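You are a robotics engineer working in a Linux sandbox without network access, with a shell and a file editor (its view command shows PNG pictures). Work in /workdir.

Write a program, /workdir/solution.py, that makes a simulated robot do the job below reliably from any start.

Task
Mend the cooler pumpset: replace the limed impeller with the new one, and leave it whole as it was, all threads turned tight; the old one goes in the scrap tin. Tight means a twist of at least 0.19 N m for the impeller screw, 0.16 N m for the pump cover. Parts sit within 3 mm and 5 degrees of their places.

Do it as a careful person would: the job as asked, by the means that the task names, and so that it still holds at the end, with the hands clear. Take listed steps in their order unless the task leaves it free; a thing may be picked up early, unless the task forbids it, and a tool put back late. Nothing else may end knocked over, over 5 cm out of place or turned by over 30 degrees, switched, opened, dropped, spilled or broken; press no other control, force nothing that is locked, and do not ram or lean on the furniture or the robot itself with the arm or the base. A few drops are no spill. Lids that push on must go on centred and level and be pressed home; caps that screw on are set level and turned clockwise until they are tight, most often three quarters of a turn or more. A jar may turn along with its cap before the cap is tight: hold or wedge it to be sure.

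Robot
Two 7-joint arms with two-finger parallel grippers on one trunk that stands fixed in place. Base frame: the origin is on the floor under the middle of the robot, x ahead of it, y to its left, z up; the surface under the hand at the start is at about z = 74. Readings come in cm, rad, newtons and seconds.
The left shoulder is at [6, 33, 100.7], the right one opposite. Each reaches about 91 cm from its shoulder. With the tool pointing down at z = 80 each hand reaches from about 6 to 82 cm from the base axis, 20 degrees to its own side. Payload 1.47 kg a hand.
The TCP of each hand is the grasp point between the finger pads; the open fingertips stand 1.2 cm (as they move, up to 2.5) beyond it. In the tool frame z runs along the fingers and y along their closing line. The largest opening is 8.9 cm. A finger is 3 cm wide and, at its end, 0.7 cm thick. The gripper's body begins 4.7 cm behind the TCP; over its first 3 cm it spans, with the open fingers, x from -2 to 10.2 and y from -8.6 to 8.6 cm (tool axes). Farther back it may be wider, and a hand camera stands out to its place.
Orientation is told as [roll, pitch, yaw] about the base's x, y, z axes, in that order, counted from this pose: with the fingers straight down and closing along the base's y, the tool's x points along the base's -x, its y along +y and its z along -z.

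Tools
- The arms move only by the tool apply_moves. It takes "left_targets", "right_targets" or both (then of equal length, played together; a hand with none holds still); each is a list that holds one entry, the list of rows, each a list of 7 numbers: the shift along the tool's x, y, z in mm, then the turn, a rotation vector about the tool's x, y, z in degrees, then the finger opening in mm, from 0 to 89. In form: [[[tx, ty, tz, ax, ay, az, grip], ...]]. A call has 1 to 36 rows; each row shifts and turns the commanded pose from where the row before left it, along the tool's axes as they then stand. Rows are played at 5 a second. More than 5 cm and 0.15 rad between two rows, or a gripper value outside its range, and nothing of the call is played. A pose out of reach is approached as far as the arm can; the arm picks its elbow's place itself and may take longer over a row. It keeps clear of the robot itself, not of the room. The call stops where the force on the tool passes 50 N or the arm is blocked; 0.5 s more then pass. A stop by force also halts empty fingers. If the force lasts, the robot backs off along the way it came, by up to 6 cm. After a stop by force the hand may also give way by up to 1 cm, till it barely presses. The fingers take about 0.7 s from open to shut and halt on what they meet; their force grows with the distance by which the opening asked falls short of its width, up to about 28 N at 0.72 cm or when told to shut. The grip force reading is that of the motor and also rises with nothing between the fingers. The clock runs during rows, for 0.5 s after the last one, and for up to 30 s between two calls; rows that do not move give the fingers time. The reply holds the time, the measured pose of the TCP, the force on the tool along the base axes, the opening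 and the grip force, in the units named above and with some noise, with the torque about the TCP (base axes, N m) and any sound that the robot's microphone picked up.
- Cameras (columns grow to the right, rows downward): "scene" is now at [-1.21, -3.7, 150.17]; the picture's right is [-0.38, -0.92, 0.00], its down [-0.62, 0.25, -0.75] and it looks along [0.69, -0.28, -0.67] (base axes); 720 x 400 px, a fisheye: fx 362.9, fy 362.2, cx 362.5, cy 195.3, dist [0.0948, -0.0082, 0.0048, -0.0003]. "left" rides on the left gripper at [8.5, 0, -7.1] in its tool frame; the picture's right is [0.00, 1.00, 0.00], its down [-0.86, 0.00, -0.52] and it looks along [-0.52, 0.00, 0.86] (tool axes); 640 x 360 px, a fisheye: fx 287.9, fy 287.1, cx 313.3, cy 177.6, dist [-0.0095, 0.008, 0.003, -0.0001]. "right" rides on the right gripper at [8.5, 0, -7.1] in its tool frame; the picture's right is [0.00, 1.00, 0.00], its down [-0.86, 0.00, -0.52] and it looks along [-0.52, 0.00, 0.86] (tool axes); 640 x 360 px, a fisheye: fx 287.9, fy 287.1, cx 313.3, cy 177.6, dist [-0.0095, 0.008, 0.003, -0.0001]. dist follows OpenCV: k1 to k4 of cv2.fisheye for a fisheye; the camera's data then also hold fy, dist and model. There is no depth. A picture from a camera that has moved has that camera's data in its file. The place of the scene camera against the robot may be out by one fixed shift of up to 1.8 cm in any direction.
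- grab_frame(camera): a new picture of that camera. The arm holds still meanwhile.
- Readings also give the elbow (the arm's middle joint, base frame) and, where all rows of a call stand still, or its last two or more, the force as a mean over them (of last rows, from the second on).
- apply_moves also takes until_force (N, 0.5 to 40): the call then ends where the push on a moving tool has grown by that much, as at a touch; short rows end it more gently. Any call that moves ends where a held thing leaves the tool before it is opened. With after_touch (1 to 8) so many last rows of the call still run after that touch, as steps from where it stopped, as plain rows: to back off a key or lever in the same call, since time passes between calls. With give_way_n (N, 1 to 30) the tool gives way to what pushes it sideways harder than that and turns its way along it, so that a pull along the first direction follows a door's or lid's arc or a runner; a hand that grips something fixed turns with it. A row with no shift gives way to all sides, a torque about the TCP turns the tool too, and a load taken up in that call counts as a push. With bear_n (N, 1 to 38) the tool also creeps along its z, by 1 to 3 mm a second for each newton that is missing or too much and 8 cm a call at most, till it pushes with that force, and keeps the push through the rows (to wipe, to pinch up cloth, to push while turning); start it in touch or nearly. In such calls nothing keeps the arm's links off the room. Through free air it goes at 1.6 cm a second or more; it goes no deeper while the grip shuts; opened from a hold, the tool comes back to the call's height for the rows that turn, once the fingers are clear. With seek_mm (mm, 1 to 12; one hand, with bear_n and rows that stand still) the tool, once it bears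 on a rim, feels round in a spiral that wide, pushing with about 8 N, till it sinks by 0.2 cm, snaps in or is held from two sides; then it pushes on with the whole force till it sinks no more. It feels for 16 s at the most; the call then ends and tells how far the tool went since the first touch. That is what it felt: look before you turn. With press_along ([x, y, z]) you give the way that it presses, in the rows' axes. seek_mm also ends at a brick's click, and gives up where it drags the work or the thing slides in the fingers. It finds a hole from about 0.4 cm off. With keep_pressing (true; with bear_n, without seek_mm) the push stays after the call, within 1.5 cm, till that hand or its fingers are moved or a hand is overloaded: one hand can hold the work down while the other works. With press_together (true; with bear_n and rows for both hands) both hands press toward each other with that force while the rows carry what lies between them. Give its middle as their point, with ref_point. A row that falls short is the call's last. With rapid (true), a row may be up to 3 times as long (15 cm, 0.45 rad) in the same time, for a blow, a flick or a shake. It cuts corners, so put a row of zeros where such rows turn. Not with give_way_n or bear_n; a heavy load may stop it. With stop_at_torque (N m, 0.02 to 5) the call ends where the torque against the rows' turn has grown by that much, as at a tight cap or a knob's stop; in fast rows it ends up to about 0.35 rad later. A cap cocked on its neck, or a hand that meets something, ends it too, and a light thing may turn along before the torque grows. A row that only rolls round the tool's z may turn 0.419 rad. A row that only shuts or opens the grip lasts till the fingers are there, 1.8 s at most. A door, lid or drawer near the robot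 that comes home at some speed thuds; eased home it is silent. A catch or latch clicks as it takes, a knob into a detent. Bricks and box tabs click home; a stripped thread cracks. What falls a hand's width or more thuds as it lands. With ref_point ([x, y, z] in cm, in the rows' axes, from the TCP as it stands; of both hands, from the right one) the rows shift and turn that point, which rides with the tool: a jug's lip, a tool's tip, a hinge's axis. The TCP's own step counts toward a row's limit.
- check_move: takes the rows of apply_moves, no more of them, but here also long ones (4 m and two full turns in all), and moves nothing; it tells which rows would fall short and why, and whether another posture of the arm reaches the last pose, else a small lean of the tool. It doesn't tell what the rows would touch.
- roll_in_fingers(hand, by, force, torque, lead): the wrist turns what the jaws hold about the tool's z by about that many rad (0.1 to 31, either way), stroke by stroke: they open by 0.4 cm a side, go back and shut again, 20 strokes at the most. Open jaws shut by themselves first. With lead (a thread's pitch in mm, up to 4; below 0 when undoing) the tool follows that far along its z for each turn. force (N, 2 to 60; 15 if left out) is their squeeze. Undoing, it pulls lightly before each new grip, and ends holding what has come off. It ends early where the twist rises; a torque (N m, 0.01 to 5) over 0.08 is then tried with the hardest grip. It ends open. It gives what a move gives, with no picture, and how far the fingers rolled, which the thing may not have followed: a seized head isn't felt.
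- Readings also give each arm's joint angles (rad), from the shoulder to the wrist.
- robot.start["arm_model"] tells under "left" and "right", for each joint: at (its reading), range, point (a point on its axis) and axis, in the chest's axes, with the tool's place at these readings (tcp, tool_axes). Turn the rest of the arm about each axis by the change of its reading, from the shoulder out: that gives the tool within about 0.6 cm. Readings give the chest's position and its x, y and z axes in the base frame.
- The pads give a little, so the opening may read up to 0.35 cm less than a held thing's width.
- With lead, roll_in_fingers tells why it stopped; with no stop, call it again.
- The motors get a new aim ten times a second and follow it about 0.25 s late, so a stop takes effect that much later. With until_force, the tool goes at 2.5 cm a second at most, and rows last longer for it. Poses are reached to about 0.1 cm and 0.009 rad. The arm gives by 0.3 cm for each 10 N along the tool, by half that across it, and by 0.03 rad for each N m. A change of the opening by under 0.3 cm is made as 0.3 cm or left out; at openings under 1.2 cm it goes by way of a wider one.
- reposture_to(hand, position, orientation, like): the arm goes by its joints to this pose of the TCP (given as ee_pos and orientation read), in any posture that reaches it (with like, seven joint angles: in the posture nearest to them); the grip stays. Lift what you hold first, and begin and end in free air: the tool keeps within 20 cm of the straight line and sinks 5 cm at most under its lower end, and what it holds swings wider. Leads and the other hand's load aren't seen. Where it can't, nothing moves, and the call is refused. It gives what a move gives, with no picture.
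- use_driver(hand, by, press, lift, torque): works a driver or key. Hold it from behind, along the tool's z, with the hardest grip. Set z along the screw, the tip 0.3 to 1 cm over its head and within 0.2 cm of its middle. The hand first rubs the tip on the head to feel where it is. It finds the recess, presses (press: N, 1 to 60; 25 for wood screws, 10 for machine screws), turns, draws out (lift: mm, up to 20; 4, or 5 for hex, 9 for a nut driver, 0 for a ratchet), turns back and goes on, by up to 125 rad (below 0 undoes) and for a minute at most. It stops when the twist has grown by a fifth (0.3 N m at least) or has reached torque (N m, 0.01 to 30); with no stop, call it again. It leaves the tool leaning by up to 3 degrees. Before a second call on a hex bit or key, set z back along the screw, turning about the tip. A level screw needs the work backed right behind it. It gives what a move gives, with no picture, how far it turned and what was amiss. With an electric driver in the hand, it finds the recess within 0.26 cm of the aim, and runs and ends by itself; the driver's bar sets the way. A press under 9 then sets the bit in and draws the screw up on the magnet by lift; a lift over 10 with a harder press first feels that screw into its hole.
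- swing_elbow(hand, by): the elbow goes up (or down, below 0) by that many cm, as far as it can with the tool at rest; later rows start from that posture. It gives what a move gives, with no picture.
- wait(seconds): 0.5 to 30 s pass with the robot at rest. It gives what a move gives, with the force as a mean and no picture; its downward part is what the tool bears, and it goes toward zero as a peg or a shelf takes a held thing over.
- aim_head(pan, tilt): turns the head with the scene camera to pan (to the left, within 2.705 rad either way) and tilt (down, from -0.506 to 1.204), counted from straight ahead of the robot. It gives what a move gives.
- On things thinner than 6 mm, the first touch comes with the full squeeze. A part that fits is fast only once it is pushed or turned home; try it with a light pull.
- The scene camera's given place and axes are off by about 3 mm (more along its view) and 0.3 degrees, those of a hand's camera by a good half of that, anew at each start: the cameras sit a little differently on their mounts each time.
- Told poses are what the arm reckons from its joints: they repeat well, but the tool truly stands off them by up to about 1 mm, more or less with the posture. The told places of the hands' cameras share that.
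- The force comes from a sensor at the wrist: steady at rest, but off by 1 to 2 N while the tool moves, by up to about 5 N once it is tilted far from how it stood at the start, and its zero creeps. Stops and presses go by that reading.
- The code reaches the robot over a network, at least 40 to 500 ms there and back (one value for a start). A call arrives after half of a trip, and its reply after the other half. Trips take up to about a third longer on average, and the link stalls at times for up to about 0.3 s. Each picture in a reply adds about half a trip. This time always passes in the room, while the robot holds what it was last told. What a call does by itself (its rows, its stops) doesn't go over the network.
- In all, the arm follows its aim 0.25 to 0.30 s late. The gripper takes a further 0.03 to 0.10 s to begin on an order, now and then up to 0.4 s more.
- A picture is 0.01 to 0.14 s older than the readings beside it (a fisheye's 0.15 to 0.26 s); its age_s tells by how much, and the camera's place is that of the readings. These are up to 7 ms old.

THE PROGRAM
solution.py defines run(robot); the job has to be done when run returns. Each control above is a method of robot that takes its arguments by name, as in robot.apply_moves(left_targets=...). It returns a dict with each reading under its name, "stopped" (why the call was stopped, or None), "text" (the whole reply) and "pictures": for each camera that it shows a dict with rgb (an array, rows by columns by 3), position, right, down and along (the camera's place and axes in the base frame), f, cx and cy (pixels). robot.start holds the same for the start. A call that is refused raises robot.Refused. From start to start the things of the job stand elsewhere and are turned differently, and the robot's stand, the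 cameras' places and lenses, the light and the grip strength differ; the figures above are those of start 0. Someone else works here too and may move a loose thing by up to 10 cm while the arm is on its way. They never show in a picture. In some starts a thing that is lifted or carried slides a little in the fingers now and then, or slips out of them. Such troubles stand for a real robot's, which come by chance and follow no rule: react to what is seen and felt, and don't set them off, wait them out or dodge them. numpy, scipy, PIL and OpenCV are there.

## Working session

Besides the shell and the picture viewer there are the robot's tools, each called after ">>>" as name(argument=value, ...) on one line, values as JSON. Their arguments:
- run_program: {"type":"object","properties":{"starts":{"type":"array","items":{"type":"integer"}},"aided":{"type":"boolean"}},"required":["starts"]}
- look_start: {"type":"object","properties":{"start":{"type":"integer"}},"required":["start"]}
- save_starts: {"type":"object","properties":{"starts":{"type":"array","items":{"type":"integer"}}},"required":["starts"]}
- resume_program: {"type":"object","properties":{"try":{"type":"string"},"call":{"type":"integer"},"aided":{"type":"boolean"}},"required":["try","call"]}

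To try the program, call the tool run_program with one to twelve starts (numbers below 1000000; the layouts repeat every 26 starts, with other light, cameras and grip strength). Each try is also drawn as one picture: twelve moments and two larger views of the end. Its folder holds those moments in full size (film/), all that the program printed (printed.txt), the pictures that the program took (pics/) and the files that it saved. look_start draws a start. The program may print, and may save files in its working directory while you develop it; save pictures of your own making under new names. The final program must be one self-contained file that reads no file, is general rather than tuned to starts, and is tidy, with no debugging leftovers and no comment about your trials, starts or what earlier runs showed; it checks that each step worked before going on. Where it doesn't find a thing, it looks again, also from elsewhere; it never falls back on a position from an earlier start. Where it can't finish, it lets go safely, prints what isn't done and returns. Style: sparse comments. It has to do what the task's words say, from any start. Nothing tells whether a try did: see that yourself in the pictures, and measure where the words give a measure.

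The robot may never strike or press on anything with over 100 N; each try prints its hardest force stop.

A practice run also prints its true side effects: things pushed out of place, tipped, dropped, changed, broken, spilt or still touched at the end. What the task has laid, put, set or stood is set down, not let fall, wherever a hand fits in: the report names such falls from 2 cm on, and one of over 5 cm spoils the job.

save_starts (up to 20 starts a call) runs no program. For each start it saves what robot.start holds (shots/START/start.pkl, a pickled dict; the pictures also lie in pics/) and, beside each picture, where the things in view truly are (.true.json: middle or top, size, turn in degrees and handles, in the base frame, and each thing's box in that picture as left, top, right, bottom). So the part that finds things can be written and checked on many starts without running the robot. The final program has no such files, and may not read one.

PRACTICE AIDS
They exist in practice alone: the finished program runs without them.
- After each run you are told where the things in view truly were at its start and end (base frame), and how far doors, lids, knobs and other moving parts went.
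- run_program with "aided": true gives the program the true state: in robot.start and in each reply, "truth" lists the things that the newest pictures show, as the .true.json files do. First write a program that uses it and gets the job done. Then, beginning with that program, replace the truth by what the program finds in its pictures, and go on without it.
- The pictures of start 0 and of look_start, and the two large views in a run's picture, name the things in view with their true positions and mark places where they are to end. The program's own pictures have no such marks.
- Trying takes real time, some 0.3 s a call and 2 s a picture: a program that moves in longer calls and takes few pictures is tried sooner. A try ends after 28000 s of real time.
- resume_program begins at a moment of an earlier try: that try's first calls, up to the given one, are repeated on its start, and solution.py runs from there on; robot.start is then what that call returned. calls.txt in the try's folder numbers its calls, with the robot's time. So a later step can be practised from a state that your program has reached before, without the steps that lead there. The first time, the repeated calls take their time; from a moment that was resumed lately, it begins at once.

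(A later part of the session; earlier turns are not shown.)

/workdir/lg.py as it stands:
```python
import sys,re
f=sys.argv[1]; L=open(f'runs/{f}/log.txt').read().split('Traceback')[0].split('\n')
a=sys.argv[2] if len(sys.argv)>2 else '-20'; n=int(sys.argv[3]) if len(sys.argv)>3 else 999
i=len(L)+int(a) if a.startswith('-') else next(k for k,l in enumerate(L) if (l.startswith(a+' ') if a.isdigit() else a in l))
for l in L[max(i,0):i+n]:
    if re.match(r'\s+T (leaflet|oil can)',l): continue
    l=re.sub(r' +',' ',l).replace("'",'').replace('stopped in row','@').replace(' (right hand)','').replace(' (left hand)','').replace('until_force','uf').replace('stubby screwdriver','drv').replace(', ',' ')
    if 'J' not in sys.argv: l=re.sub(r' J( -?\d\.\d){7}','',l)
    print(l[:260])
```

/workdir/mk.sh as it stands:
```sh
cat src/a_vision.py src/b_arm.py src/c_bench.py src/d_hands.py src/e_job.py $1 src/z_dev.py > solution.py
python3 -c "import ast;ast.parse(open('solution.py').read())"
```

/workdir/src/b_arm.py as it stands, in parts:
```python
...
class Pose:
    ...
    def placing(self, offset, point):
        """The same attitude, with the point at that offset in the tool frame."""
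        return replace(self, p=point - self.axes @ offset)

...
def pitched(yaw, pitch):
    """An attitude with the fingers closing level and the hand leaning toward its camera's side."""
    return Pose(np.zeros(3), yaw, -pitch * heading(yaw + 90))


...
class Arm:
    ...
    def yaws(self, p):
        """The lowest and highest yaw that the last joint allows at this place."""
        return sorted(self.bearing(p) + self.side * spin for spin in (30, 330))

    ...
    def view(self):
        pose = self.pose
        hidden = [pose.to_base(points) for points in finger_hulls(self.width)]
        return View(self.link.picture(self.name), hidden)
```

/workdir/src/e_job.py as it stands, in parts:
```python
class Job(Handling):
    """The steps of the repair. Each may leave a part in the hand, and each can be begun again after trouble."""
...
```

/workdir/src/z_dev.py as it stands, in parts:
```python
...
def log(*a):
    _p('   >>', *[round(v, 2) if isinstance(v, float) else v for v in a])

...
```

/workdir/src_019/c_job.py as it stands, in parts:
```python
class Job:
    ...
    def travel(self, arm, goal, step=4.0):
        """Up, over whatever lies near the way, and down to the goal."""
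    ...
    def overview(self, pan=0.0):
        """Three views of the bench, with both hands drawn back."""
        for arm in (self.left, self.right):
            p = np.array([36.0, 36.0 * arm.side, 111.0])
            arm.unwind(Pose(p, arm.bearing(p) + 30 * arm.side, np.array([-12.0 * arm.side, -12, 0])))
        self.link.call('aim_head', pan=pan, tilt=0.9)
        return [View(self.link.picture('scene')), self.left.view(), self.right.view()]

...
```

```bash
cd /workdir; for s in 355 357 359 360 362 347; do echo == $s; python3 ev.py 023_start$s - 75 | grep -v STEP | cut -c1-170; done
```

```text
== 355
22:DROP strainer [62.4 -24.4 97.2]
23:TROUBLE dropped on purpose
29:find [44.1 -39.3 77.4]t89 s0.4 (T[47.2 -37.1 77.5]t90)
36:findO [50.1 -35.2 77.4]t90 s0.66 (T[47.2 -37.1 77.5]t90)
44:find [43.9 -39.3 77.4]t87 s0.84 (T[47.2 -37.1 77.5]t90)
44:across 87.9 0.6 y-145.0 tl[-14.3 20.5  -0.] 62.9 0.0
50:put 50. -2. 74.] -0.0
57:find [50.0 -2.0 74.]t0 s0.79 (T[50.1 -1.9 77.8]t0)
74:DROP cover [69.9 -15.1 97.9]
75:TROUBLE dropped on purpose
81:find [71.2 -15.2 90.8]t117 s0.68 (T[70.0 -15.0 91.2]t0)
87:find [69.9 -15.0 89.2]t0 s0.78 (T[70.0 -15.0 91.2]t0)
101:hole screwdriver 0 -0.0
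107:TROUBLE the screw does not sit on the pump
== 357
22:DROP strainer [64.9 -9.8 104.1]
23:TROUBLE dropped on purpose
29:find [64.8 -9.9 93.2]t180 s0.65 (T[65.0 -10.0 91.4]t0)
35:find [65. -9.9 93.3]t180 s0.84 (T[65.0 -10.0 91.4]t0)
35:across 179.1 19.1 y-21.2 tl[-10.9  -27.9 -0.] 149.1 0.0
40:put 46. 6. 74.] 0.0
47:find [50.8 3.0 77.4]t90 s0.78 (T[47.8 5.2 77.4]t90)
47:across 89.9 0.6 y-35.2 tl[-14.4 -20.4 -0.] 64.9 0.0
52:put 46. 6. 74.] 0.0
59:find [45.8 6.2 74.]t0 s0.69 (T[46.0 6.0 77.8]t0)
77:put 56. -28. 74.] -0.0
90:DROP screwdriver [67.3 -26.9 89.1]
91:TROUBLE dropped on purpose
97:find [61.0 -29.4 74.3]t80 s0.35 (T[61.2 -25.2 75.6]t22)
103:find [61.1 -29.3 74.2]t79 s0.44 (T[61.2 -25.2 75.6]t22)
103:across 78.8 7.7 y-271.1 tl[5.  -0.1 -0.] -83.8 0.0
108:put 54. -46. 74.] -0.1
115:find [53.7 -46.1 74.3]t81 s0.45 (T[56.0 -42.5 75.6]t22)
115:across 81.1 0.4 y-121.4 tl[-12.8  7.8 -0.] 66.1 0.0
125:hole screwdriver 0 2.3
169:put 52. -2. 74.] 0.0
177:put 58. -40. 74.] 0.0
198:put 50. -8. 74.] 0.0
208:DROP screw [52.0 -8.2 92.0]
209:TROUBLE dropped on purpose
221:find [58.8 -1.7 73.4]t0 s0.27 (T[51.8 -8.1 74.8]t33)
228:findO [27.1 54.2 73.4]t0 s0.59 (T[51.8 -8.1 74.8]t33)
237:find [28. 55.6 73.4]t0 s0.33 (T[51.8 -8.1 74.8]t33)
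244:findO [21.2 48.6 73.4]t0 s0.48 (T[51.8 -8.1 74.8]t33)
253:find [21.2 47.5 73.4]t0 s0.24 (T[51.8 -8.1 74.8]t33)
260:findO [21.2 -44.8 73.4]t0 s0.45 (T[51.8 -8.1 74.8]t33)
269:find [21.2 -45.1 73.4]t0 s0.21 (T[51.8 -8.1 74.8]t33)
276:findO [21.5 -52.4 73.4]t0 s0.48 (T[51.8 -8.1 74.8]t33)
284:find [21.5 -53.5 73.4]t0 s0.25 (T[51.8 -8.1 74.8]t33)
291:findO [58.8 -0.6 73.4]t0 s0.48 (T[51.8 -8.1 74.8]t33)
300:find [58.5 -3.1 73.4]t0 s0.35 (T[51.8 -8.1 74.8]t33)
307:findO [75.3 -17.1 73.4]t0 s0.46 (T[51.8 -8.1 74.8]t33)
307:TROUBLE the screw is not to be found
322:find [71.4 -28.8 73.4]t0 s0.23 (T[51.8 -8.1 74.8]t33)
329:findO [52.3 -6.7 73.4]t0 s0.74 (T[51.8 -8.1 74.8]t33)
337:find [58.5 -2. 73.4]t0 s0.29 (T[51.8 -8.1 74.8]t33)
344:findO [31.6 56.8 73.4]t0 s0.51 (T[51.8 -8.1 74.8]t33)
353:find [31.9 55.9 73.4]t0 s0.3 (T[51.8 -8.1 74.8]t33)
360:findO [21.2 53.4 73.4]t0 s0.58 (T[51.8 -8.1 74.8]t33)
369:find [21. 48.6 73.4]t0 s0.34 (T[51.8 -8.1 74.8]t33)
376:findO [62.7 54.2 73.4]t0 s0.49 (T[51.8 -8.1 74.8]t33)
385:find [68.3 55.4 73.4]t0 s0.31 (T[51.8 -8.1 74.8]t33)
392:findO [58.8 -0.6 73.4]t0 s0.48 (T[51.8 -8.1 74.8]t33)
401:find [58.5 -2.8 73.4]t0 s0.29 (T[51.8 -8.1 74.8]t33)
408:findO [21.2 45.3 73.4]t0 s0.51 (T[51.8 -8.1 74.8]t33)
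408:TROUBLE the screw is not to be found
424:find [23.8 55.1 73.4]t0 s0.37 (T[51.8 -8.1 74.8]t33)
431:findO [52.6 -6.7 73.4]t0 s0.76 (T[51.8 -8.1 74.8]t33)
439:find [58.8 -1.7 73.4]t0 s0.27 (T[51.8 -8.1 74.8]t33)
446:findO [31.6 56.8 73.4]t0 s0.49 (T[51.8 -8.1 74.8]t33)
455:find [31.6 55.9 73.4]t0 s0.3 (T[51.8 -8.1 74.8]t33)
462:findO [21.2 53.4 73.4]t0 s0.61 (T[51.8 -8.1 74.8]t33)
471:find [24.9 55.4 73.4]t0 s0.34 (T[51.8 -8.1 74.8]t33)
478:findO [62.4 54.2 73.4]t0 s0.49 (T[51.8 -8.1 74.8]t33)
487:find [68.0 54.8 73.4]t0 s0.33 (T[51.8 -8.1 74.8]t33)
494:findO [58.8 -0.6 73.4]t0 s0.48 (T[51.8 -8.1 74.8]t33)
503:find [58.5 -2.8 73.4]t0 s0.32 (T[51.8 -8.1 74.8]t33)
510:findO [21.2 -44.8 73.4]t0 s0.47 (T[51.8 -8.1 74.8]t33)
510:TROUBLE the screw is not to be found
525:find [21.2 -45.1 73.4]t0 s0.22 (T[51.8 -8.1 74.8]t33)
532:findO [52.6 -6.7 73.4]t0 s0.61 (T[51.8 -8.1 74.8]t33)
540:find [58.8 -1.7 73.4]t0 s0.26 (T[51.8 -8.1 74.8]t33)
== 359
23:put 56. -28. 74.] 0.0
41:DROP cover [50. -10.0 92.5]
42:TROUBLE dropped on purpose
48:find [47.6 -12.3 74.0]t0 s0.7 (T[47.4 -12.3 75.9]t0)
66:hole screwdriver 0 0.0
109:DROP limed impeller [59.4 -6.3 98.9]
110:TROUBLE dropped on purpose
116:find [59.7 -5.5 75.8]t110 s0.56 (T[59.4 -6.0 77.2]t0)
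116:across 110.6 21.3 y-112.5 tl[60.0 -24.9 0.] -45.6 0.0
117:FORCE
117:TROUBLE the right arm did not get where it should
123:find [60.0 -4.7 76.]t114 s0.46 (T[59.4 -6.0 77.2]t0)
123:across 114.5 20.7 y-91.4 tl[-15.  0.3 -0.] -129.5 0.0
124:FORCE
124:TROUBLE the right arm did not get where it should
130:find [58.6 -5.9 75.8]t109 s0.57 (T[59.4 -6.0 77.2]t0)
130:across 109.2 20.0 y-4.2 tl[-2.2 -29.9 -0.] -139.2 0.0
132:TROUBLE the fingers met something above the fallen limed impeller
138:find [58.7 -5.9 75.8]t109 s0.56 (T[59.4 -6.0 77.2]t0)
138:across 109.4 20.5 y-3.8 tl[-2.0 -29.9 -0.] -139.4 0.0
143:TROUBLE the fingers met something above the fallen limed impeller
150:find [58.6 -5.9 75.8]t109 s0.58 (T[59.4 -6.0 77.2]t0)
150:across 108.9 21.3 y-182.9 tl[-2.0 -39.9 0.] 148.9 0.0
153:TROUBLE the fingers met something above the fallen limed impeller
159:find [58.6 -6. 75.8]t109 s0.59 (T[59.4 -6.0 77.2]t0)
159:across 109.0 21.9 y176.7 tl[-2.2 -39.9 0.] 149.0 0.0
163:TROUBLE the fingers met something above the fallen limed impeller
170:find [58.6 -6.0 75.8]t108 s0.58 (T[59.4 -6.0 77.2]t0)
170:across 108.4 22.3 y-3.2 tl[-1.6 -29.9 -0.] -138.4 0.0
172:TROUBLE the fingers met something above the fallen limed impeller
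== 360
22:DROP strainer [58.2 -17.7 97.1]
23:TROUBLE dropped on purpose
29:find [58.4 -17.7 74.]t0 s0.71 (T[58.5 -17.7 77.8]t0)
47:put 50. -8. 74.] 0.0
62:hole screwdriver 0 -0.0
105:put 50. 4. 74.] 0.0
113:DROP new impeller [68.2 -10.7 98.9]
114:TROUBLE dropped on purpose
120:find [77.2 -19.5 75.8]t110 s0.68 (T[75.9 -19.2 75.4]t113)
126:find [77.1 -19.5 75.8]t110 s0.63 (T[75.9 -19.2 75.4]t113)
126:across 110.3 2.4 y-12.9 tl[-3.3 -14.6 -0.] 95.3 0.0
131:put 56. -44. 74.] 0.1
138:find [55.8 -43.7 74.0]t0 s0.64 (T[55.9 -43.7 75.4]t0)
159:DROP screw [54.2 1.3 89.7]
160:TROUBLE dropped on purpose
172:find [54.3 1.0 73.4]t0 s0.59 (T[54.2 1.3 74.8]t0)
178:across 180.0 10.5 y-260.0 tl[-0. -0. 0.] 180.0 0.0
184:put 56. -44. 74.] -0.2
197:find [57.4 -43.7 73.4]t0 s1.07 (T[56.8 -43.2 74.5]t60)
203:across 133.0 7.2 y-50.0 tl[0. 0. 0.] 133.0 0.0
208:put 56. -44. 74.] -0.0
221:find [55.7 -43.7 73.4]t0 s0.93 (T[55.6 -43.9 74.8]t180)
227:across 180.0 8.8 y-250.0 tl[-0. -0. 0.] 180.0 0.0
232:put 56. -44. 74.] 0.0
245:find [56.2 -42.0 73.4]t0 s1.37 (T[56.1 -42.0 74.8]t180)
251:across 180.0 8.8 y-330.0 tl[-0. 0. 0.] 180.0 0.0
256:put 56. -44. 74.] -0.0
257:TROUBLE the screw does not come upright
269:find [56.5 -42.0 73.4]t0 s1.15 (T[56.2 -43.3 74.9]t115)
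275:across 180.0 8.8 y-330.0 tl[-0. 0. 0.] 180.0 0.0
280:put 56. -44. 74.] -0.0
293:find [56.5 -42.0 73.4]t0 s1.23 (T[56.2 -43.3 74.9]t115)
299:across 180.0 8.8 y-330.0 tl[-0. 0. 0.] 180.0 0.0
304:put 56. -44. 74.] 0.0
317:find [56.5 -42.3 73.4]t0 s1.16 (T[56.5 -42.5 74.8]t180)
323:across 180.0 8.8 y-330.0 tl[-0. 0. 0.] 180.0 0.0
328:put 56. -44. 74.] -0.0
341:find [56.2 -41.7 73.4]t0 s1.2 (T[56.4 -42.0 74.8]t180)
347:across 180.0 8.8 y-50.0 tl[0. 0. 0.] 180.0 0.0
352:put 56. -44. 74.] -0.0
353:TROUBLE the screw does not come upright
365:find [56.8 -42.3 73.4]t0 s1.16 (T[56.8 -42.3 74.8]t180)
371:across 180.0 8.8 y-330.0 tl[-0. 0. 0.] 180.0 0.0
376:put 56. -44. 74.] 0.0
389:find [56.5 -42.0 73.4]t0 s1.19 (T[56.4 -42.1 74.8]t180)
395:across 180.0 8.8 y-230.0 tl[-0. -0. 0.] 180.0 0.0
400:put 56. -44. 74.] 0.1
413:find [56.5 -41.7 73.4]t0 s1.17 (T[56.6 -42.1 74.8]t180)
419:across 180.0 8.8 y-210.0 tl[-0. -0. 0.] 180.0 0.0
424:put 56. -44. 74.] -0.0
437:find [56.5 -42.3 73.4]t0 s1.31 (T[56.5 -42.3 74.8]t180)
443:across 180.0 8.8 y-320.0 tl[-0. 0. 0.] 180.0 0.0
448:put 56. -44. 74.] 0.0
449:TROUBLE the screw does not come upright
461:find [56.5 -42.3 73.4]t0 s1.22 (T[56.6 -42.3 74.8]t180)
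467:across 180.0 8.8 y-130.0 tl[0. -0. 0.] 180.0 0.0
471:LEFT
471:TROUBLE the screw slipped out of the fingers
483:find [55.4 -42.3 73.4]t0 s1.04 (T[55.3 -42.3 74.9]t132)
489:across 133.0 7.2 y-150.0 tl[0. -0. 0.] 133.0 0.0
494:put 56. -44. 74.] -0.0
507:find [56. -43.7 73.4]t0 s1.44 (T[56.2 -43.4 74.5]t61)
513:across 133.0 7.2 y-280.0 tl[-0. 0. 0.] 133.0 0.0
518:put 56. -44. 74.] -0.1
531:find [56.2 -43.4 73.4]t0 s1.07 (T[56.3 -42.7 75.0]t126)
537:across 180.0 8.8 y-40.0 tl[0. 0. 0.] 180.0 0.0
== 362
23:put 54. -16. 74.] 0.0
42:put 50. -4. 74.] 0.0
51:DROP screwdriver [67.0 -14.6 90.8]
52:TROUBLE dropped on purpose
58:find [71.2 -17.0 74.2]t79 s0.46 (T[73.4 -20.6 74.9]t166)
64:find [71.2 -16.4 75.4]t88 s0.39 (T[73.4 -20.6 74.9]t166)
64:across 88.2 15.6 y-242.5 tl[13.3 6.9 -0.] 73.2 0.0
67:TROUBLE the fingers met something above the fallen screwdriver
73:find [71.3 -16.5 75.0]t85 s0.39 (T[73.4 -20.6 74.9]t166)
73:across 85.5 16.5 y-62.5 tl[13.3 6.9  0.] -70.5 0.0
76:TROUBLE the fingers met something above the fallen screwdriver
82:find [71.0 -16.7 74.2]t80 s0.39 (T[73.4 -20.6 74.9]t166)
82:across 80.2 18.7 y-60.5 tl[0. 0. 0.] -80.2 0.0
85:TROUBLE the fingers met something above the fallen screwdriver
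91:find [71.2 -16.8 74.5]t81 s0.39 (T[73.4 -20.6 74.9]t166)
91:across 82.1 18.7 y-241.6 tl[-0. -0. 0.] 82.1 0.0
94:TROUBLE the fingers met something above the fallen screwdriver
100:find [70.9 -16.7 74.3]t80 s0.4 (T[73.4 -20.6 74.9]t166)
100:across 80.9 20.3 y-240.0 tl[8.6 5.  -0.] 70.9 0.0
103:TROUBLE the fingers met something above the fallen screwdriver
109:find [71.3 -16.4 75.3]t87 s0.4 (T[73.4 -20.6 74.9]t166)
109:across 87.8 20.3 y-62.6 tl[-13.3 -6.9  -0.] -102.8 0.0
114:TROUBLE the fingers met something above the fallen screwdriver
120:find [71.3 -16.4 75.5]t88 s0.4 (T[73.4 -20.6 74.9]t166)
120:across 88.6 21.0 y-242.3 tl[13.2 6.9 -0.] 73.6 0.0
123:TROUBLE the fingers met something above the fallen screwdriver
== 347
22:DROP strainer [58.5 -3.4 104.1]
23:TROUBLE dropped on purpose
29:find [40.6 -12.8 81.6]t180 s0.68 (T[40.6 -12.8 77.8]t180)
35:find [40.7 -12.9 81.6]t180 s0.71 (T[40.6 -12.8 77.8]t180)
35:across 179.3 8.5 y-105.1 tl[-28.9 7.8 -0.] 149.3 0.0
40:put 44. 0. 74.] 0.0
47:find [43.5 -0.2 77.4]t90 s0.77 (T[46.5 -2.8 77.4]t90)
47:across 90.0 0.6 y-222.1 tl[16.7 18.5 -0.] 65.0 0.0
52:put 44. 0. 74.] 0.0
59:find [44.3 0.0 74.0]t0 s0.66 (T[44.1 -0.1 77.8]t0)
77:put 58. -30. 74.] 0.0
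90:LEFT
90:TROUBLE the screwdriver slipped out of the fingers
96:find None s0.0 (T[72.9 3.4 75.7]t42)
103:findO None s0.0 (T[72.9 3.4 75.7]t42)
127:findO [76.6 10.5 74.2]t79 s0.45 (T[72.9 3.4 75.7]t42)
136:find [71.5 -0.8 74.2]t80 s0.31 (T[72.9 3.4 75.7]t42)
136:across 79.9 25.6 y-105.6 tl[19.2 -5.4 0.] 99.9 0.0
142:TROUBLE the fingers met something above the fallen screwdriver
143:TROUBLE the right arm did not get where it should
145:FORCE
146:FORCE
```

```bash
cd /workdir; cat slides.py | head -30; for d in runs/0{1[5-9],2[0-3]}_*; do n=$(grep -c "slipped out" $d/log.txt 2>/dev/null); echo -n "$(basename $d):$n "; done; echo; grep -h -B3 "slipped out" runs/0{19,20,21,23}_*/log.txt | grep -v "^ *T " | grep -v route | cut -c1-150 | sed 's/ J .*[0-9] st/ st/' | head -90
```

```text
import re,glob,sys
import numpy as np
for f in sorted(glob.glob(f'runs/{sys.argv[1]}_*/log.txt')):
    last={}; w=9; call=''
    for l in open(f):
        m=re.match(r'(\d+) t(\S+) (\w) (\S+).*? w (\S+)',l)
        if m:
            w=float(m.group(5)); call=m.group(1)+' '+m.group(4); 
            if 'left the tool' in l or 'thud' in l: print(f[5:-8],call,'LOST',l[l.index(' w '):][:8], 'thud' in l)
            if last.get('w') is not None and abs(w-last['w'])>0.25: last={}
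            last['w']=w; continue
        m=re.match(r'\s+T (.*?) \[.* tilt (\S+) yaw \S+ rel \[(.*)\]',l)
        if m:
            n=m.group(1); r=np.array(m.group(3).split(),float); t=int(m.group(2))
            if n in last and 0.5<w<3.4 and np.linalg.norm(r-last[n][0])>0.22 and abs(w-{'pump strainer':2.8,'pump cover':2.96,'stubby screwdriver':3.3,'impeller screw':.88}.get(n,1.85))<.15:
                print(f[5:-8],call,n,last[n][0],'->',r,'tilt',last[n][1],t,'w',w)
            last[n]=(r,t)
015_start0: 016_start0: 017_start1: 017_start4: 018_start0: 018_start10: 018_start12: 018_start13: 018_start16: 018_start17: 018_start19: 018_start2: 018_start21: 018_start4: 018_start8: 018_start9: 019_start0:0 019_start12:2 019_start13:2 019_start16:0 019_start17:0 019_start19:0 019_start21:0 019_start23:2 019_start4:2 019_start6:0 019_start8:0 019_start9:0 020_start0:0 020_start1:0 020_start17:1 020_start24:0 020_start4:1 020_start9:1 021_start260:0 021_start262:0 021_start264:0 021_start267:1 021_start268:1 021_start270:4 021_start273:0 021_start276:0 021_start277:2 021_start279:0 021_start281:0 021_start283:2 022_start286:0 022_start287:2 022_start290:1 022_start292:0 022_start295:0 022_start296:0 022_start302:0 022_start303:0 022_start310:0 022_start316:0 022_start322:0 022_start328:0 023_start338:0 023_start342:0 023_start345:0 023_start347:1 023_start350:0 023_start351:2 023_start354:0 023_start355:0 023_start357:0 023_start359:0 023_start360:3 023_start362:0 
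    self.check_load()
    ~~~~~~~~~~~~~~~^^
  File "solution.py", line 324, in check_load
    raise Trouble(f'the {part.name} slipped out of the fingers')
<run_path>.Trouble: the limed impeller slipped out of the fingers
--
    self.check_load()
    ~~~~~~~~~~~~~~~^^
  File "solution.py", line 324, in check_load
    raise Trouble(f'the {part.name} slipped out of the fingers')
<run_path>.Trouble: the new impeller slipped out of the fingers
--
    self.check_load()
    ~~~~~~~~~~~~~~~^^
  File "solution.py", line 324, in check_load
    raise Trouble(f'the {part.name} slipped out of the fingers')
<run_path>.Trouble: the new impeller slipped out of the fingers
--
    self.check_load()
    ~~~~~~~~~~~~~~~^^
  File "solution.py", line 324, in check_load
    raise Trouble(f'the {part.name} slipped out of the fingers')
<run_path>.Trouble: the strainer slipped out of the fingers
--
46 t94.9 R r36  [53.76, -13.59, 99.12] [  1.   65.2 124.6] F [0.4, 0.4, 0.4] Tz -0.14 w 0.11 stopped in row 29 (right 
   >> TROUBLE the new impeller slipped out of the fingers
--
   >> TROUBLE the new impeller does not come down
118 t312.5 R r20  [50.21, 5.77, 100.16] [  0.  -24.3 -34.8] F [-0.3, -0.2, 0.2] Tz -0.01 w 0.0 stopped in row 10 (righ
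   >> TROUBLE the new impeller slipped out of the fingers
--
26 t48.4 R r1  [53.18, -20.3, 78.17] [  0.1   0.1 -74.8] F [-0.2, 0.2, -0.1] Tz 0.0 w 1.89 J -0.2 0.4 0.4 2.2 -0.3 0.6 -1.4 
27 t52.7 R r36  [56.07, -29.82, 107.88] [ 24.2  33.5 -96.2] F [-0.4, -0.2, 0.2] Tz -0.03 w 0.0 stopped in row 19 (rig
   >> TROUBLE the new impeller slipped out of the fingers
--
180 t580.2 R r18  [64.98, -9.89, 96.88] [ 0.1  0.1 -9. ] F [-0.1, 0.1, 0.0] Tz 0.01 w 0.0 stopped in row 15 (right ha
   >> TROUBLE the screw slipped out of the fingers
--
231 t690.9 L r1  [50.07, 4.01, 78.14] [   0.1    0.1 -123.5] F [-0.2, -0.2, 0.2] Tz 0.02 w 1.89 J 0.3 0.5 0.2 2.0 -0.2 0.7 1.7 
232 t692.9 L r18  [49.94, 4.03, 90.97] [   0.1    0.1 -123.5] F [-0.6, 0.8, 0.3] Tz 0.02 w 0.0 stopped in row 6 (left h
   >> TROUBLE the limed impeller slipped out of the fingers
--
   >> tip [-0.23 -0.07  1.54]
78 t286.8 R r24  [68.14, -16.48, 101.35] [  -0.5    1.  -161.1] F [0.3, 0.2, -0.4] Tz 0.0 w 0.0 stopped in row 14 (rig
   >> TROUBLE the screwdriver slipped out of the fingers
--
94 t322.2 R r2  [62.74, -19.42, 77.63] [  0.1 -20.   83.1] F [0.5, -0.1, -0.2] Tz 0.02 w 3.6 J 0.2 0.6 -0.0 1.8 0.6 0.7 1.4 
95 t324.7 R r35  [62.76, -19.4, 105.69] [  0.4 -19.8  82.9] F [-0.1, 0.0, -0.3] Tz 0.0 w 0.0 stopped in row 10 (right h
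   >> TROUBLE the screwdriver slipped out of the fingers
--
110 t353.6 R r2  [68.11, -23.56, 82.53] [  0.  -25.1  97.7] F [0.5, 0.1, -0.4] Tz 0.03 w 3.56 J -0.0 0.7 0.0 1.4 0.5 1.1 1.2 
111 t355.1 R r34  [68.13, -23.64, 94.15] [ -0.1 -25.   97.6] F [-0.4, 0.1, -0.3] Tz -0.02 w 0.0 stopped in row 5 (right
   >> TROUBLE the screwdriver slipped out of the fingers
--
126 t385.2 R r2  [67.41, -33.2, 77.59] [  -0.2  -14.9 -103.2] F [0.1, 0.7, 0.4] Tz -0.02 w 3.56 J -0.0 0.8 0.2 1.5 -0.4 1.0 -1.0 
127 t389.6 R r31  [68.35, -25.63, 107.08] [   0.1   43.4 -103. ] F [0.3, 0.3, -0.4] Tz 0.05 w 0.0 stopped in row 20 (r
   >> TROUBLE the screwdriver slipped out of the fingers
--
256 t692.4 L r16  [57.83, 2.28, 88.58] [  -0.2   -0.2 -120.8] F [0.0, 0.4, 0.2] Tz 0.0 w 0.0 stopped in row 5 (left han
   >> TROUBLE the limed impeller slipped out of the fingers
--
269 t728.2 R r23  [44.45, -0.66, 104.59] [ -0.1  64.8 137.8] F [-0.9, -0.5, -1.4] Tz 0.11 w 0.65 stopped in row 8 (righ
   >> TROUBLE the limed impeller slipped out of the fingers
--
26 t60.8 R r21  [55.98, -28.01, 93.77] [ -0.3   0.3 -69.6] F [0.1, -0.1, -0.9] Tz 0.02 w 0.0 stopped in row 17 (right
   >> TROUBLE the strainer slipped out of the fingers
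--
36 t85.7 R r36  [55.61, -28.14, 104.4] [  0.2   0.1 101.4] F [0.3, 0.2, -0.1] Tz 0.01 w 0.0 stopped in row 10 (right ha
   >> TROUBLE the strainer slipped out of the fingers
--
90 t252.8 R r19  [68.08, -21.94, 89.26] [   0.1    0.2 -158.6] F [0.2, 0.7, 0.3] Tz 0.01 w 0.0 stopped in row 15 (righ
   >> TROUBLE the screwdriver slipped out of the fingers
--
52 t142.1 R r19  [45.53, -1.31, 83.5] [ -0.1  12.5 132.7] F [-0.8, -0.1, 0.5] Tz 0.04 w 0.0 stopped in row 7 (right ha
   >> TROUBLE the strainer slipped out of the fingers
--
63 t180.8 L r31  [44.1, -7.68, 82.61] [ 9.9 59.9 70.2] F [0.7, 0.7, -1.3] Tz -0.01 w 0.0 stopped in row 26 (left hand)
   >> TROUBLE the strainer slipped out of the fingers
--
471 t1166.7 R r30  [56.29, -43.89, 81.62] [ -10.8   50.2 -113.8] F [0.7, 0.3, -0.3] Tz 0.09 w 0.0 stopped in row 21 (r
   >> TROUBLE the screw slipped out of the fingers
--
613 t1499.3 R r36  [56.01, -43.12, 81.39] [  -3.5    0.9 -175.2] F [0.6, -0.1, 0.4] Tz 0.02 w 0.0 stopped in row 11 (
   >> TROUBLE the screw slipped out of the fingers
--
683 t1663.5 R r35  [55.78, -44.01, 81.4] [ -20.5   46.3 -137.1] F [0.7, 0.2, -0.2] Tz 0.1 w 0.0 stopped in row 26 (rig
   >> TROUBLE the screw slipped out of the fingers
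```

```bash
cd /workdir; ls shots | head -40; ls shots/0 shots/0/pics 2>/dev/null; ls start0/pics; ls runs/023_start350; cat shots/0/pics/*scene.true.json 2>/dev/null | head -80
```

```text
0
1
10
11
12
13
14
15
16
17
18
19
2
20
21
22
23
24
25
3
4
5
6
7
8
9
shots/0:
pics
start.pkl

shots/0/pics:
000_left.json
000_left.png
000_left.true.json
000_right.json
000_right.png
000_right.true.json
000_scene.json
000_scene.png
000_scene.true.json
000_left.json
000_left.png
000_right.json
000_right.png
000_scene.json
000_scene.png
calls.txt
film.png
log.txt
printed.txt
solution.py
{"time_s": 0.0, "things": [{"name": "new impeller", "centre": [43.8, -19.0, 75.4], "size": [3.7, 3.7, 2.8], "yaw": -116.0, "tilt": 0, "foot_top_z": [74.0, 76.8], "box": [340, 288, 356, 303]}, {"name": "pump cover", "centre": [65.0, -5.0, 90.6], "size": [5.6, 5.6, 3.8], "yaw": -90.0, "tilt": 0, "foot_top_z": [88.7, 92.5]}, {"name": "pump strainer", "centre": [65.0, -5.0, 91.3], "size": [6.9, 6.9, 7.6], "yaw": -90.0, "tilt": 0, "foot_top_z": [87.5, 95.1], "box": [246, 191, 278, 227]}, {"name": "kpump scrap", "top": [58.8, 13.2, 74.4], "size": [12.4, 9.4], "yaw": -75.0}]}
```

View /workdir/runs/023_start350/film.png

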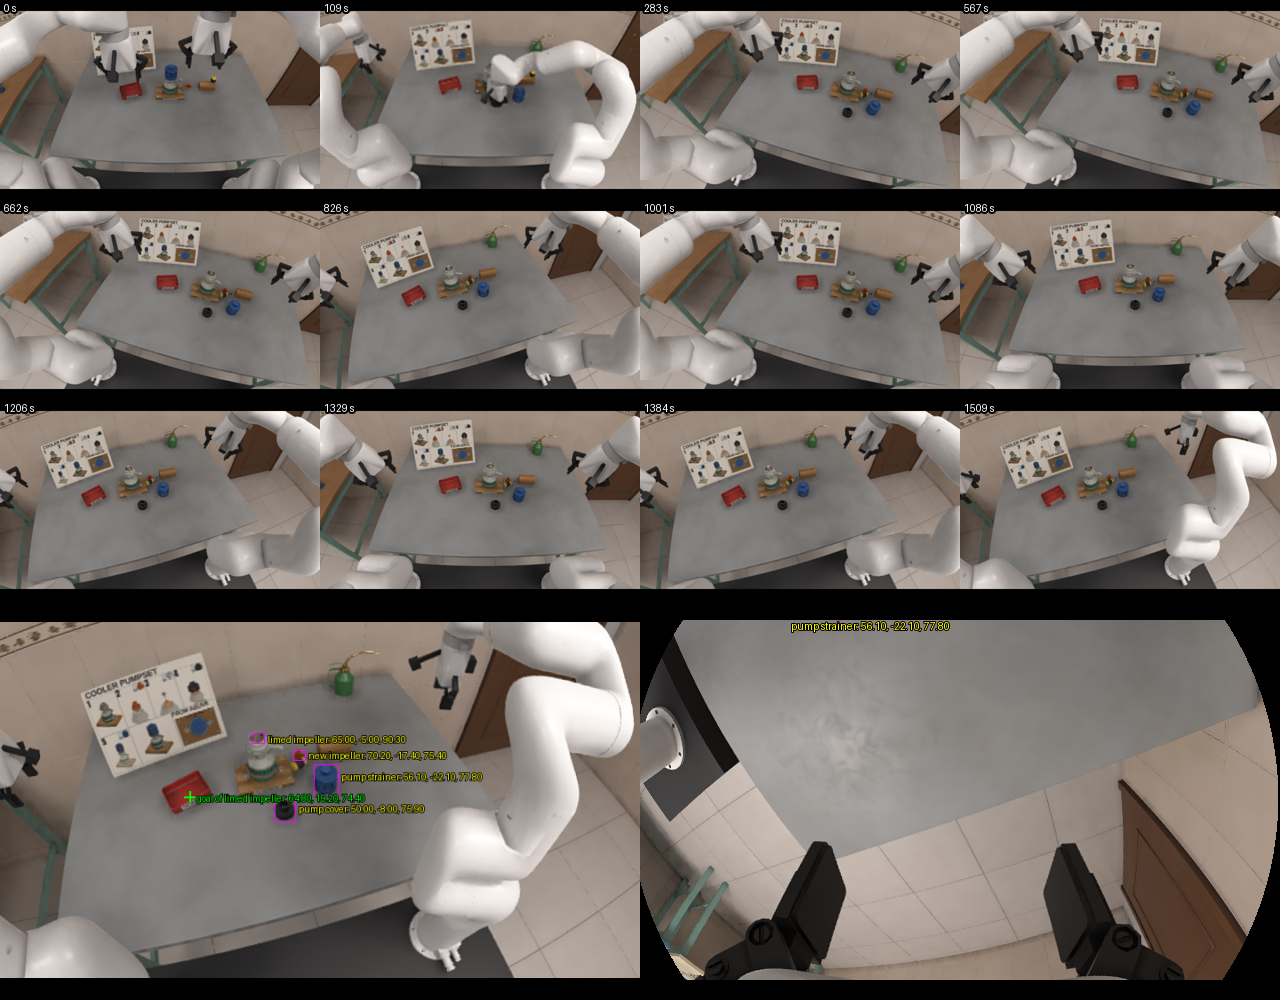

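```bash
cd /workdir; cat > src/t_geo.py <<'EOF'


def run(robot):
    job = Job(robot)
    for step in [job.survey, job.locate_pump, job.remove_strainer, job.clear_up, job.remove_cover, job.clear_up]:
        step()
    log('PUMP', job.pump, job.holster)
    for arm, off, yaw, pitch in [(job.right, (-17, -2, 7), 0, -25), (job.right, (-8, -17, 12), 70, -15), (job.right, (-2, -8, 26), 60, 0),
                                 (job.right, (-8, -27, 10), 0, -10), (job.left, (-3, 16, 9), -80, -25), (job.left, (3, 8, 25), -90, 0)]:
        p = job.pump + off
        pose = pitched(yaw + 180, -pitch).placing(np.zeros(3), p)
        low, high = arm.yaws(p)
        pose.yaw = low + (pose.yaw - low) % 360
        arm.opening = 8.9
        try:
            job.travel(arm, pose)
            arm.view()
        except Trouble as t:
            log(t)
    job.overview()
EOF
sh mk.sh src/t_geo.py; python3 lg.py 023_start351 186 16
```

```text
186 grab_frame {camera: right}
 >> sight limed impeller [ 49.88 -10. 74. ] 0.8
187 t584.1 R r2 [49.99 -9.95 80.9] [ 0.2 0. 42.5] F [-0.2 0.4 0.1] Tz 0.01 w 2.21 
188 t586.1 R r5 {uf: 3.0} [50.01 -9.95 79.49] [ 0.2 0. 42.5] F [-0.1 0.3 0.0] Tz 0.01 w 2.21 
189 t590.4 R r10 [49.99 -9.94 79.6] [ 0. 0.1 132.5] F [-0.2 0.2 0.0] Tz 0.01 w 1.32 
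190 t592.7 R r8 {uf: 2.0} [49.95 -9.94 79.42] [ 0. 0.1 132.5] F [-0.2 0.4 -0.2] Tz 0.01 w 1.51 @ 7: TOUCH
 T impeller screw [50.0 -10.0 76.6] tilt 0 yaw 96.0 rel [0.07 0. 2.82]
191 t593.8 R r2 [50.0 -9.91 79.47] [ -0.1 0.1 132.5] F [-0.3 0.5 -0.4] Tz 0.01 w 1.32 @ 1: the force on the tool passed its limit at 50 N (the readings are from after the stop) stops so far: 1 the hardest at 50 N
 T impeller screw [50.0 -9.9 76.5] tilt 0 yaw 98.0 rel [-0.01 -0. 2.97]
192 t595.3 R r1 [50.0 -9.95 79.46] [ -0.1 0.1 132.5] F [0.0 0.7 0.4] Tz 0.01 w 0.87 stops so far: 1 the hardest at 50 N
193 t597.1 R r4 [49.95 -9.89 81.22] [ -0.2 0.1 132.5] F [-0.4 0.3 -0.4] Tz 0.01 w 0.87 stops so far: 1 the hardest at 50 N
 T impeller screw [49.9 -9.9 78.3] tilt 0 yaw 98.0 rel [-0.03 0.06 2.92]
 >> route right screw 0 [ 50. -10. 81.] [ 65. -10. 97.] [90 90 90 90 90 90 92 96 98 98 98 98 98 98 98 98]
194 t600.3 R r10 [49.99 -9.92 90.3] [ 0.2 0. -117.8] F [-0.3 0.7 0.0] Tz 0.01 w 0.87 stops so far: 1 the hardest at 50 N
 T impeller screw [50.0 -10.0 87.4] tilt 0 yaw -153.0 rel [-0.07 0.04 2.9 ]
 >> DROP screw [49.99 -9.92 90.3 ]
```

>>> run_program(starts=[2], aided=true)

```text
start 2: the program ran to its end; ended at 165 s after 64 calls; force stops 1, the hardest at 50 N; side effects: none; picture: runs/024_start2/film.png
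truly, at the start (base frame, cm): new impeller middle [51.7, -17.9, 75.4], turned 44.0 degrees; pump cover middle [65.0, 0.0, 90.6], turned -90.0 degrees; pump strainer middle [65.0, 0.0, 91.3], turned -90.0 degrees; kpump scrap top [69.0, 30.1, 74.4], turned -95.0 degrees
truly, at the end (base frame, cm): new impeller middle [51.7, -17.9, 75.4], turned 44.0 degrees; impeller screw middle [65.0, 0.0, 91.4], turned -90.0 degrees; pump cover middle [56.0, -27.8, 75.9], turned 21.0 degrees; pump strainer middle [50.6, -5.1, 77.8], turned -137.0 degrees; limed impeller middle [65.0, 0.0, 90.3], turned -90.0 degrees; kpump scrap top [69.0, 30.1, 74.4], turned -95.0 degrees; stubby screwdriver middle [69.0, -26.6, 79.5], turned 90.0 degrees
```

```bash
cd /workdir; python3 lg.py 024_start2 PUMP 60 J; ls runs/024_start2/pics | grep png; cat mont.py
```

```text
 >> PUMP [65.07 -0.05 74.08] [ 68.64 -26.87 74.76]
 >> route right None 0 [ 56. -28. 82.] [48. -2. 81.] [83 83 83 83 83 82 85 91 92 93 93 94 95 95]
46 t126.7 R r33 [48.47 -2.15 82.51] [ 2.1 -23.9 178.5] F [-5.4 -9.2 30.2] Tz -0.27 w 8.88 J 0.1 0.7 0.5 1.5 -0.1 1.3 0.7 
 T pump strainer [50.6 -5.1 77.8] tilt 0 yaw -137.0 rel [3.93 2.76 3.52]
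47 grab_frame {camera: right}
 >> route right None 0 [48. -2. 81.] [ 57. -17. 86.] [95 95 94 93 93 93 93 93 93]
48 t132.7 R r25 [57.03 -17.05 86.09] [ -0.2 -15.1 -109.9] F [-0.4 0.3 -0.6] Tz 0.03 w 8.88 J -0.2 0.6 0.7 1.7 -0.5 1.2 -0.5 
49 grab_frame {camera: right}
 >> route right None 0 [ 57. -17. 86.] [ 63. -8. 100.] [93 92 94 96 99 100]
50 t135.8 R r10 [63.1 -8.06 100.03] [ -0.1 0. -120.1] F [-0.2 0.1 0.0] Tz 0.0 w 8.88 J -0.0 0.6 0.7 1.2 -0.4 1.4 -0.4 
51 grab_frame {camera: right}
 T impeller screw [65.0 0.0 91.4] tilt 0 yaw -90.0 
 T limed impeller [65.0 0.0 90.3] tilt 0 yaw -90.0 
 >> route right None 0 [ 63. -8. 100.] [ 57. -27. 84.] [100 98 96 94 92 90 88 86 84 84]
52 t140.8 R r20 [56.98 -27.11 84.02] [ -0.2 -10.1 -179.9] F [-0.3 -0.4 0.1] Tz 0.0 w 8.88 J -0.3 0.5 0.5 1.8 -0.2 1.1 0.3 
53 grab_frame {camera: right}
 >> route right None 0 [ 57. -27. 84.] [ 55. -54. 102.] [84 86 87 89 91 92 94 95 97 99 100 102]
54 t144.7 R r14 [54.99 -54.0 102.08] [ -0.1 0. -179.9] F [-0.2 0.0 -0.1] Tz 0.01 w 8.88 J -0.7 0.2 0.3 1.7 -0.1 1.3 -0.4 
 >> route left None 0 [ 55. 54. 102.] [62. 16. 83.] [102 100 99 97 96 95 93 92 91 89 88 87 92 94 95]
55 t149.6 L r22 [61.95 15.84 85.45] [ 0.3 -24.3 99.7] F [-0.5 0.2 -0.2] Tz -0.02 w 8.88 J 0.3 0.7 0.2 1.4 -0.5 1.4 -0.8 @ 22: the force on the tool passed its limit at 50 N (the readings are from after the stop) stops so far: 1 the hardest at 50 N
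 >> the left arm did not get where it should
 >> route left None 0 [62. 16. 85.] [68. 8. 99.] [94 94 94 96 99 99]
56 t152.6 L r11 [68.17 7.86 99.09] [ 0.1 -0.5 89.9] F [0.0 0.0 -0.6] Tz -0.01 w 8.88 J 0.2 0.8 0.3 0.8 -0.3 1.6 -1.1 stops so far: 1 the hardest at 50 N
57 grab_frame {camera: left}
 >> route left None 0 [68. 8. 99.] [ 55. 54. 102.] [99 99 99 99 99 99 100 100 100 100 100 100 101 101 101 101 101 102]
58 t157.6 L r20 [54.99 53.9 102.14] [ 0. 0. 89.9] F [-0.3 -0.1 -0.4] Tz -0.01 w 8.88 J -0.5 0.2 0.1 1.7 -0.0 1.3 -2.0 stops so far: 1 the hardest at 50 N
59 t159.4 L reposture_to [41.96 39.95 110.96] [-17.1 -1.2 41.3] F [-0.4 0.1 -0.1] Tz -0.01 w 8.88 J -0.1 -0.5 -0.2 2.2 0.2 1.3 -2.7 stops so far: 1 the hardest at 50 N
60 t163.0 R reposture_to [41.97 -40.01 111.04] [ 17. -1.2 -40.9] F [-0.2 -0.1 0.3] Tz 0.01 w 8.88 J -0.1 -0.5 -0.2 2.2 0.2 1.3 -2.7 stops so far: 1 the hardest at 50 N
61 t164.3 R aim_head {pan: -0.3 tilt: 0.9} [41.99 -40.02 111.02] [ 16.9 -1.1 -41. ] F [-0.3 0.0 0.2] Tz 0.0 w 8.88 J -0.1 -0.5 -0.2 2.2 0.2 1.3 -2.7 stops so far: 1 the hardest at 50 N
62 grab_frame {camera: scene}
63 grab_frame {camera: left}
64 grab_frame {camera: right}

000_left.png
000_right.png
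000_scene.png
005_scene.png
006_left.png
007_right.png
015_right.png
065_right.png
067_right.png
070_right.png
072_right.png
078_left.png
084_scene.png
085_left.png
086_right.png
import sys,cv2,numpy as np
# usage: mont.py out scale cols rot(0/1) files[:x0,y0,x1,y1]...
out,sc,cols,rot=sys.argv[1],float(sys.argv[2]),int(sys.argv[3]),int(sys.argv[4])
ims=[]
for a in sys.argv[5:]:
    f,_,c=a.partition(':')
    im=cv2.imread(f)
    if c:
        x0,y0,x1,y1=map(int,c.split(',')); im=im[y0:y1,x0:x1]
    if rot: im=im[::-1,::-1]
    im=cv2.resize(im,None,fx=sc,fy=sc,interpolation=cv2.INTER_CUBIC)
    cv2.putText(im,f.split('/')[-1][:-4],(4,14),0,0.5,(0,255,255),1)
    ims.append(im)
h=max(i.shape[0] for i in ims); w=max(i.shape[1] for i in ims)
rows=-(-len(ims)//cols)
W=np.zeros((rows*h,cols*w,3),np.uint8)
for k,i in enumerate(ims): W[k//cols*h:k//cols*h+i.shape[0],k%cols*w:k%cols*w+i.shape[1]]=i
cv2.imwrite(out,W)
```

```bash
cd /workdir; P=runs/024_start2/pics; python3 mont.py v/a.png 1.25 2 1 $P/065_right.png $P/067_right.png $P/070_right.png $P/072_right.png $P/078_left.png $P/015_right.png; cat $P/067_right.json | head -c 900
```

```text
{"position": [60.46, -7.6, 90.7], "right": [0.9399, -0.3416, -0.0032], "down": [-0.2343, -0.6513, 0.7217], "along": [-0.2486, -0.6776, -0.6922], "f": 287.9, "cx": 313.3, "cy": 177.6, "fy": 287.1, "dist": [-0.0095, 0.008, 0.003, -0.0001], "model": "fisheye", "age_s": 0.24}
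```

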